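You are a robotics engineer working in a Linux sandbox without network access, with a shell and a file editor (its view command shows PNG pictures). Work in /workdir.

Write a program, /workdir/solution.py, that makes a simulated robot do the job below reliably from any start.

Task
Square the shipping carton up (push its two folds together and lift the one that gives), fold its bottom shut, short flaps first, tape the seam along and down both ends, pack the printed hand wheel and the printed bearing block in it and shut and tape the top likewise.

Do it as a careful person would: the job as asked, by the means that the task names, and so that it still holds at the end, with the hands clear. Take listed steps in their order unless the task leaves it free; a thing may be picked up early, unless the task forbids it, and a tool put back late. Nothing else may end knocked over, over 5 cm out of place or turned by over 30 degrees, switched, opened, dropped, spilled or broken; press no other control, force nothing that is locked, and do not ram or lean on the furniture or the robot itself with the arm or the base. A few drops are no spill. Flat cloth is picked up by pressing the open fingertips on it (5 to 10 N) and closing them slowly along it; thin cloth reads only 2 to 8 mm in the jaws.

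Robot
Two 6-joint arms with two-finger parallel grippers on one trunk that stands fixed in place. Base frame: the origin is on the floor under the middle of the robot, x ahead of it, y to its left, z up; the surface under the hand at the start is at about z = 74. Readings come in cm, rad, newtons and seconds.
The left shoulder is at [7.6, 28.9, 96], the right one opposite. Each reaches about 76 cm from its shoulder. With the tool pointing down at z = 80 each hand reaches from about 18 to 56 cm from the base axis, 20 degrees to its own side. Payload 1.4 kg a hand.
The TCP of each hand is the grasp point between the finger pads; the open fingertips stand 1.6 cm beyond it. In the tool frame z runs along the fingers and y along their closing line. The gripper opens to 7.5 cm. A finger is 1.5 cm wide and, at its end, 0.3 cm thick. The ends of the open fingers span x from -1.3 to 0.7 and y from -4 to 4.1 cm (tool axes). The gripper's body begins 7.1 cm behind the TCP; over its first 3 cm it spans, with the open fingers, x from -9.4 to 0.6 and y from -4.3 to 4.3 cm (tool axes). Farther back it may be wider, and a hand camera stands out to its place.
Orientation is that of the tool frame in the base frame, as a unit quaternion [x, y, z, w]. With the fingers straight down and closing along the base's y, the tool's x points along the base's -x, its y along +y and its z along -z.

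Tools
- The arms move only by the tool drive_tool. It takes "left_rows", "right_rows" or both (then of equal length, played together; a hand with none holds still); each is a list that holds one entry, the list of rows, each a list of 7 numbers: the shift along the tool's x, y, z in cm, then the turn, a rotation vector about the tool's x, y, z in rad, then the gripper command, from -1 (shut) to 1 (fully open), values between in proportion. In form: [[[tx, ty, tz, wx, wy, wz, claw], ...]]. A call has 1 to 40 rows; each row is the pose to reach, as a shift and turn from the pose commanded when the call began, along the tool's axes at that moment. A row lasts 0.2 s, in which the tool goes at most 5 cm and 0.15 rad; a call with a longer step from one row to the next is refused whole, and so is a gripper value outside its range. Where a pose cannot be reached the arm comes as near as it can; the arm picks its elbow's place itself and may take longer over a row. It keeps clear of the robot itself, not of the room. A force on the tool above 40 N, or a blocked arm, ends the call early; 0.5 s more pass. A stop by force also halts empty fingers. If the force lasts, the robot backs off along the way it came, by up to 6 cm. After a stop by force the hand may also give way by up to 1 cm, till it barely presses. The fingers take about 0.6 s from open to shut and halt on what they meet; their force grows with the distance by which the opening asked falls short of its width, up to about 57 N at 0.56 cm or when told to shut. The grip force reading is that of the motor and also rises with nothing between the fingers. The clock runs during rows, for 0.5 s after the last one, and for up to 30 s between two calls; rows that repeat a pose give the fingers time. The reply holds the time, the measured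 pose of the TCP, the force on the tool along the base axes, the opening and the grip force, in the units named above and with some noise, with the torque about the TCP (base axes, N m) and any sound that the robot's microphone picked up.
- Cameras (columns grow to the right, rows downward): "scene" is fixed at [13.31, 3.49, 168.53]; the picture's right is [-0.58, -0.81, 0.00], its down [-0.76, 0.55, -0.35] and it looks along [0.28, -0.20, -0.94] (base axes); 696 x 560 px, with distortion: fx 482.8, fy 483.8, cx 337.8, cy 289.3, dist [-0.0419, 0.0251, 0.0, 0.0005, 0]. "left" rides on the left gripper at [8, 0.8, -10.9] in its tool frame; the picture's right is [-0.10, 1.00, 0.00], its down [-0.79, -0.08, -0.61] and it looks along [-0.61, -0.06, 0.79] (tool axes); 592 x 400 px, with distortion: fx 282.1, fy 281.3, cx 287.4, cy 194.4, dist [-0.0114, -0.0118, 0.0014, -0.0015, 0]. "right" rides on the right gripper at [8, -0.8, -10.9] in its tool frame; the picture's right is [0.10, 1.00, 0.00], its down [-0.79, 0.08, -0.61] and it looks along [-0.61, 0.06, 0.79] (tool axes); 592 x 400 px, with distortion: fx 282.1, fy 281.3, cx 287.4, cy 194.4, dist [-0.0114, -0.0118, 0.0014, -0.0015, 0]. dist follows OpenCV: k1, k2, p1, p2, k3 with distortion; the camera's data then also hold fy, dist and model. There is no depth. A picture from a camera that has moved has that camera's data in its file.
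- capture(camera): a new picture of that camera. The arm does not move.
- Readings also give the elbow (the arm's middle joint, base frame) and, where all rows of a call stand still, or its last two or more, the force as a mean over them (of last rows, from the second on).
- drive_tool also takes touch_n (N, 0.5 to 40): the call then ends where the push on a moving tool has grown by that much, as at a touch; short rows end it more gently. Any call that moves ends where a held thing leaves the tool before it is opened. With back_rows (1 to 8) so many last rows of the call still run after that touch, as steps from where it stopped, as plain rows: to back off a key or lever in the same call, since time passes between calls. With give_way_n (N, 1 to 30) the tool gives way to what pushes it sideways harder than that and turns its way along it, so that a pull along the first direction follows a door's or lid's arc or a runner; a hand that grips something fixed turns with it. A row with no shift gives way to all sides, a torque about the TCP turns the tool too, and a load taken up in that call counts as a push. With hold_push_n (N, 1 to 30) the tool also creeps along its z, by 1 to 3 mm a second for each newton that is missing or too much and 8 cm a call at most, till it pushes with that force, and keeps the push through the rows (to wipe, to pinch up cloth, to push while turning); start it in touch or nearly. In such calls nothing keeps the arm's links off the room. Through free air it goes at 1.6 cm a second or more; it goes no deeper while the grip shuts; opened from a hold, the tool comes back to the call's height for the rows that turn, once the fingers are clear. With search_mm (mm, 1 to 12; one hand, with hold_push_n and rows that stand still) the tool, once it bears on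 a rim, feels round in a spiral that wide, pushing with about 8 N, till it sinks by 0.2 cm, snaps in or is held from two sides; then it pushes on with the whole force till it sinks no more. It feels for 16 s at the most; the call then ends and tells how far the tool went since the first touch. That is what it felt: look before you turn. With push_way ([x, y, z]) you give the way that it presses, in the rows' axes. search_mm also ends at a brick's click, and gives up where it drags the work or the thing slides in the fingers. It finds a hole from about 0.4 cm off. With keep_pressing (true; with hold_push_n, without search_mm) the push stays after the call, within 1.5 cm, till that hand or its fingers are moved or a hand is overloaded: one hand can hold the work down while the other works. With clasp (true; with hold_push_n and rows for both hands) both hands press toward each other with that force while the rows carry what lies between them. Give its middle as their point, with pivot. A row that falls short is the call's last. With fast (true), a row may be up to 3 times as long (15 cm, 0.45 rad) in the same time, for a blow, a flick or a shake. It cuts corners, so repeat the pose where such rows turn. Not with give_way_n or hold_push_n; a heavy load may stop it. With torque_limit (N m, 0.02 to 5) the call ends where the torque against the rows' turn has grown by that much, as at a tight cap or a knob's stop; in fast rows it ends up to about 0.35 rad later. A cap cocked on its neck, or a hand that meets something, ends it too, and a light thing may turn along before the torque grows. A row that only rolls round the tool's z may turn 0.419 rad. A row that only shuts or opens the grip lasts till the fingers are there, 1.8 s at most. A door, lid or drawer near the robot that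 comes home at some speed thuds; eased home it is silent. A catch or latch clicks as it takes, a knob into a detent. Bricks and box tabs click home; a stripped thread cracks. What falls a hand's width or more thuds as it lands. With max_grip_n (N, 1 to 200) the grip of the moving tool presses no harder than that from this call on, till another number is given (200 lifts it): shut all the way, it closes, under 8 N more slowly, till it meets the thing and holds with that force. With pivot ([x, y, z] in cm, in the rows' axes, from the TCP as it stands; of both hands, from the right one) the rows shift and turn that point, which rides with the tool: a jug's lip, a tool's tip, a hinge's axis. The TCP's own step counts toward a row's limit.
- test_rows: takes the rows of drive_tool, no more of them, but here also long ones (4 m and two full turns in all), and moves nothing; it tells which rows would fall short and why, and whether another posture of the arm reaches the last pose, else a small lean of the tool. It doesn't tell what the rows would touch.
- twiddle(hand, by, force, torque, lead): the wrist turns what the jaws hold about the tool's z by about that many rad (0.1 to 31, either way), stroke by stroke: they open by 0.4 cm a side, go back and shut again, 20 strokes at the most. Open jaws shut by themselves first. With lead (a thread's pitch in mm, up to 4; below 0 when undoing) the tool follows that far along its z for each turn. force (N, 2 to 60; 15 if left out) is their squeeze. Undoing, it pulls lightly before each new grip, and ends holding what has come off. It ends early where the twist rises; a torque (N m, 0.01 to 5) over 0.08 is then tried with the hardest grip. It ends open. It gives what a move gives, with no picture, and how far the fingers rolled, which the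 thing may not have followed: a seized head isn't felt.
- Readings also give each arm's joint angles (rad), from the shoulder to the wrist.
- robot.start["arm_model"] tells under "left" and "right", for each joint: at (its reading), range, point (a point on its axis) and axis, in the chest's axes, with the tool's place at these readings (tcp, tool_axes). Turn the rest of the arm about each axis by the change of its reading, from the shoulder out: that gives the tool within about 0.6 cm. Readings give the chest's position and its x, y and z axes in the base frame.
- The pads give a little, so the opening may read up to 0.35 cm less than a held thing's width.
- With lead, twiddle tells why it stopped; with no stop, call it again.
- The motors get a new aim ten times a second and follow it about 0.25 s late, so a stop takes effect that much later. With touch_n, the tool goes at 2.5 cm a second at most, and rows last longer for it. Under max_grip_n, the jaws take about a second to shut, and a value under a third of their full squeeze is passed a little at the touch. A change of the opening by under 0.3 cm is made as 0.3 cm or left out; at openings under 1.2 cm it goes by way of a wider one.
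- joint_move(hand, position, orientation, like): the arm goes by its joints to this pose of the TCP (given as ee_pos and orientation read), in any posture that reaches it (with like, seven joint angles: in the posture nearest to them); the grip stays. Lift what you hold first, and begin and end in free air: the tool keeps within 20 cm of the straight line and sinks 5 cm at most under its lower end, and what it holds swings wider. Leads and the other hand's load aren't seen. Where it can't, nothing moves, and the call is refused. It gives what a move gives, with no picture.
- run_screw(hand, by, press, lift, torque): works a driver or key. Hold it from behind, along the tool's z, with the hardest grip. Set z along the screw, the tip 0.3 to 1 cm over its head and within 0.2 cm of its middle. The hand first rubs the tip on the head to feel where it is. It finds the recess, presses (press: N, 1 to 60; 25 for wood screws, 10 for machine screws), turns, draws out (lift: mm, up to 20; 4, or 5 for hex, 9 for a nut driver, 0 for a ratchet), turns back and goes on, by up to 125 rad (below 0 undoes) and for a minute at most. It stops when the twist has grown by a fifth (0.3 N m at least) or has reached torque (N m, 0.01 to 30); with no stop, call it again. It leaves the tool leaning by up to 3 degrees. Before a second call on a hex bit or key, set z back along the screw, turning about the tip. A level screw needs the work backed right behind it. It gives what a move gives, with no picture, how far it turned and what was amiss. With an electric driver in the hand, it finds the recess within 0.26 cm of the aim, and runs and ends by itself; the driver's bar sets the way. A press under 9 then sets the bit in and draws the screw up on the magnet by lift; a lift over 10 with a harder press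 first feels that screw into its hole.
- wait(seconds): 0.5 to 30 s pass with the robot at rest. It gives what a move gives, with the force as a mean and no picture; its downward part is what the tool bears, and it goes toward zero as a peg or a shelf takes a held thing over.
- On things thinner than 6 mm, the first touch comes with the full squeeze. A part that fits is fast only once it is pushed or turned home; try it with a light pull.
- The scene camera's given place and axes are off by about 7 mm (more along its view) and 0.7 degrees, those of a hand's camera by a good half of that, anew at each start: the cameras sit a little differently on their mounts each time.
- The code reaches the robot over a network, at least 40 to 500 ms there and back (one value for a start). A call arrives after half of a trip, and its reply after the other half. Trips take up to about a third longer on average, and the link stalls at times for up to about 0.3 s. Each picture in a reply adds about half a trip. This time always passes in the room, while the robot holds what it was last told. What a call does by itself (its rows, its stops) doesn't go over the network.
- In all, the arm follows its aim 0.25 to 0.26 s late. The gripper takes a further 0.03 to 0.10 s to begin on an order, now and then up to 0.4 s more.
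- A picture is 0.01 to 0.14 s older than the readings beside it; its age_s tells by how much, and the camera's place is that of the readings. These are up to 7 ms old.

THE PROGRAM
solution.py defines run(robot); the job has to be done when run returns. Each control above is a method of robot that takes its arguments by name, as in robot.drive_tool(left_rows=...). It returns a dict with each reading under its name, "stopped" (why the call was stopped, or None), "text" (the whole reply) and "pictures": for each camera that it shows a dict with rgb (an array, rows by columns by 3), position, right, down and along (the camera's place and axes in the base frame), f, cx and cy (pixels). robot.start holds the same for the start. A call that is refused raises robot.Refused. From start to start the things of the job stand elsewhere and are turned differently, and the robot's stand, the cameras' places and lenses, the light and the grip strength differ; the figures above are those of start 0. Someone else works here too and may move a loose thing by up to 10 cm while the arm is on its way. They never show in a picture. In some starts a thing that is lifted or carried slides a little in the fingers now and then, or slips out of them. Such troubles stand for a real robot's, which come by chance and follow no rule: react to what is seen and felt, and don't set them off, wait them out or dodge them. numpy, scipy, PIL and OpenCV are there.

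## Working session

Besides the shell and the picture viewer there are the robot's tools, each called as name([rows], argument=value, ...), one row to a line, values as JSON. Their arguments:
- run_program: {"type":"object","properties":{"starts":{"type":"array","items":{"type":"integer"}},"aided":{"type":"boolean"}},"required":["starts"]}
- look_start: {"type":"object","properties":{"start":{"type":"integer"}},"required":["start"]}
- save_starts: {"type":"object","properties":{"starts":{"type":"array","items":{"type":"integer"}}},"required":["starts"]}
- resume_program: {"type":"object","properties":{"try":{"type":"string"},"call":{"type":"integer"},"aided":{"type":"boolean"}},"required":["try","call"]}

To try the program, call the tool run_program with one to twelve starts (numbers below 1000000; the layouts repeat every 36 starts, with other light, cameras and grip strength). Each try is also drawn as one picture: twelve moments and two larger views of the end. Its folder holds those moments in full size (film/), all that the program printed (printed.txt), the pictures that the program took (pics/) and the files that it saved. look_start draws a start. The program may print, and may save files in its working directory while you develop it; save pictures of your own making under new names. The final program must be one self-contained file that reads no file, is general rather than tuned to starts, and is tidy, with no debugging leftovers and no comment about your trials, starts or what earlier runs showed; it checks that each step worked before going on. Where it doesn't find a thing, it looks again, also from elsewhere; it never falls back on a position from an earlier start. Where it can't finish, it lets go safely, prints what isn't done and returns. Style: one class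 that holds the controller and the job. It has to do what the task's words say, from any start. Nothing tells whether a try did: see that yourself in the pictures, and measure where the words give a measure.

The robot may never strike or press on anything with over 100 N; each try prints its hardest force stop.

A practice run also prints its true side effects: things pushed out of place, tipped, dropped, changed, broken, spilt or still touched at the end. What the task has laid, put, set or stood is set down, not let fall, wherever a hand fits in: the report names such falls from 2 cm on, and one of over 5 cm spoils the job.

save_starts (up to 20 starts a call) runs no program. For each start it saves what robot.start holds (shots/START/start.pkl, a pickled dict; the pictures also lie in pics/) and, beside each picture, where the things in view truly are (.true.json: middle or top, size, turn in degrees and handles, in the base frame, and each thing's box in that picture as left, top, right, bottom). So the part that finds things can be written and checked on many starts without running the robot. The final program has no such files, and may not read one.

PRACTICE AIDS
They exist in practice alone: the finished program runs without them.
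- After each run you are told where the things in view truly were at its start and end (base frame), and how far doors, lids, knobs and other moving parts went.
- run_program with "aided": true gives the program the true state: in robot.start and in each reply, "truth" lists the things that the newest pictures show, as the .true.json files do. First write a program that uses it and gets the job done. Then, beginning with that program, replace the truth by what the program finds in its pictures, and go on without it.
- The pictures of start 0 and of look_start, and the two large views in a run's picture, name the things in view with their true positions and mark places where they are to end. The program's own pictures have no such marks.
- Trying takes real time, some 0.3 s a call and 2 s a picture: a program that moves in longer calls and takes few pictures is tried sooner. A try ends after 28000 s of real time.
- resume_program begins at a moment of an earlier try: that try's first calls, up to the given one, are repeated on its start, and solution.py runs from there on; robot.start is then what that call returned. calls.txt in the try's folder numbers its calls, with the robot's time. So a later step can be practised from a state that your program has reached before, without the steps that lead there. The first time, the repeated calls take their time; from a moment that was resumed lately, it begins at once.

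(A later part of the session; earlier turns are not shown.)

```bash
cd /workdir; cmp solution.py runs/138_start399/solution.py && echo "identical to the tested file"; grep -nE "open\(|pickle|truth|\.save|imwrite|imread|np\.load" solution.py; grep -n "print(" solution.py | cut -c1-130; grep -nE "^class |^import |^from |^def run" solution.py; grep -niE "start [0-9]|run [0-9]|trial|debug|TODO" solution.py
```

```text
identical to the tested file
606:        self.offset = np.zeros(3)  # of the roller's reading against the truth
1296:        print("Not done: the", name, "fell into the carton and could not be taken up and set down there.")
2155:                print("Not done: could not", name, "nor do what comes after it. Last trouble:", self.trouble)
2157:        print("Done: the carton is packed and taped.")
5:import re
6:from collections import Counter, namedtuple
7:from contextlib import suppress
8:from itertools import chain, product
10:import cv2
11:import numpy as np
12:from scipy.optimize import least_squares, minimize
13:from scipy.spatial.transform import Rotation as Rot
283:class Trouble(Exception):
582:class Job:
2160:def run(robot):
```

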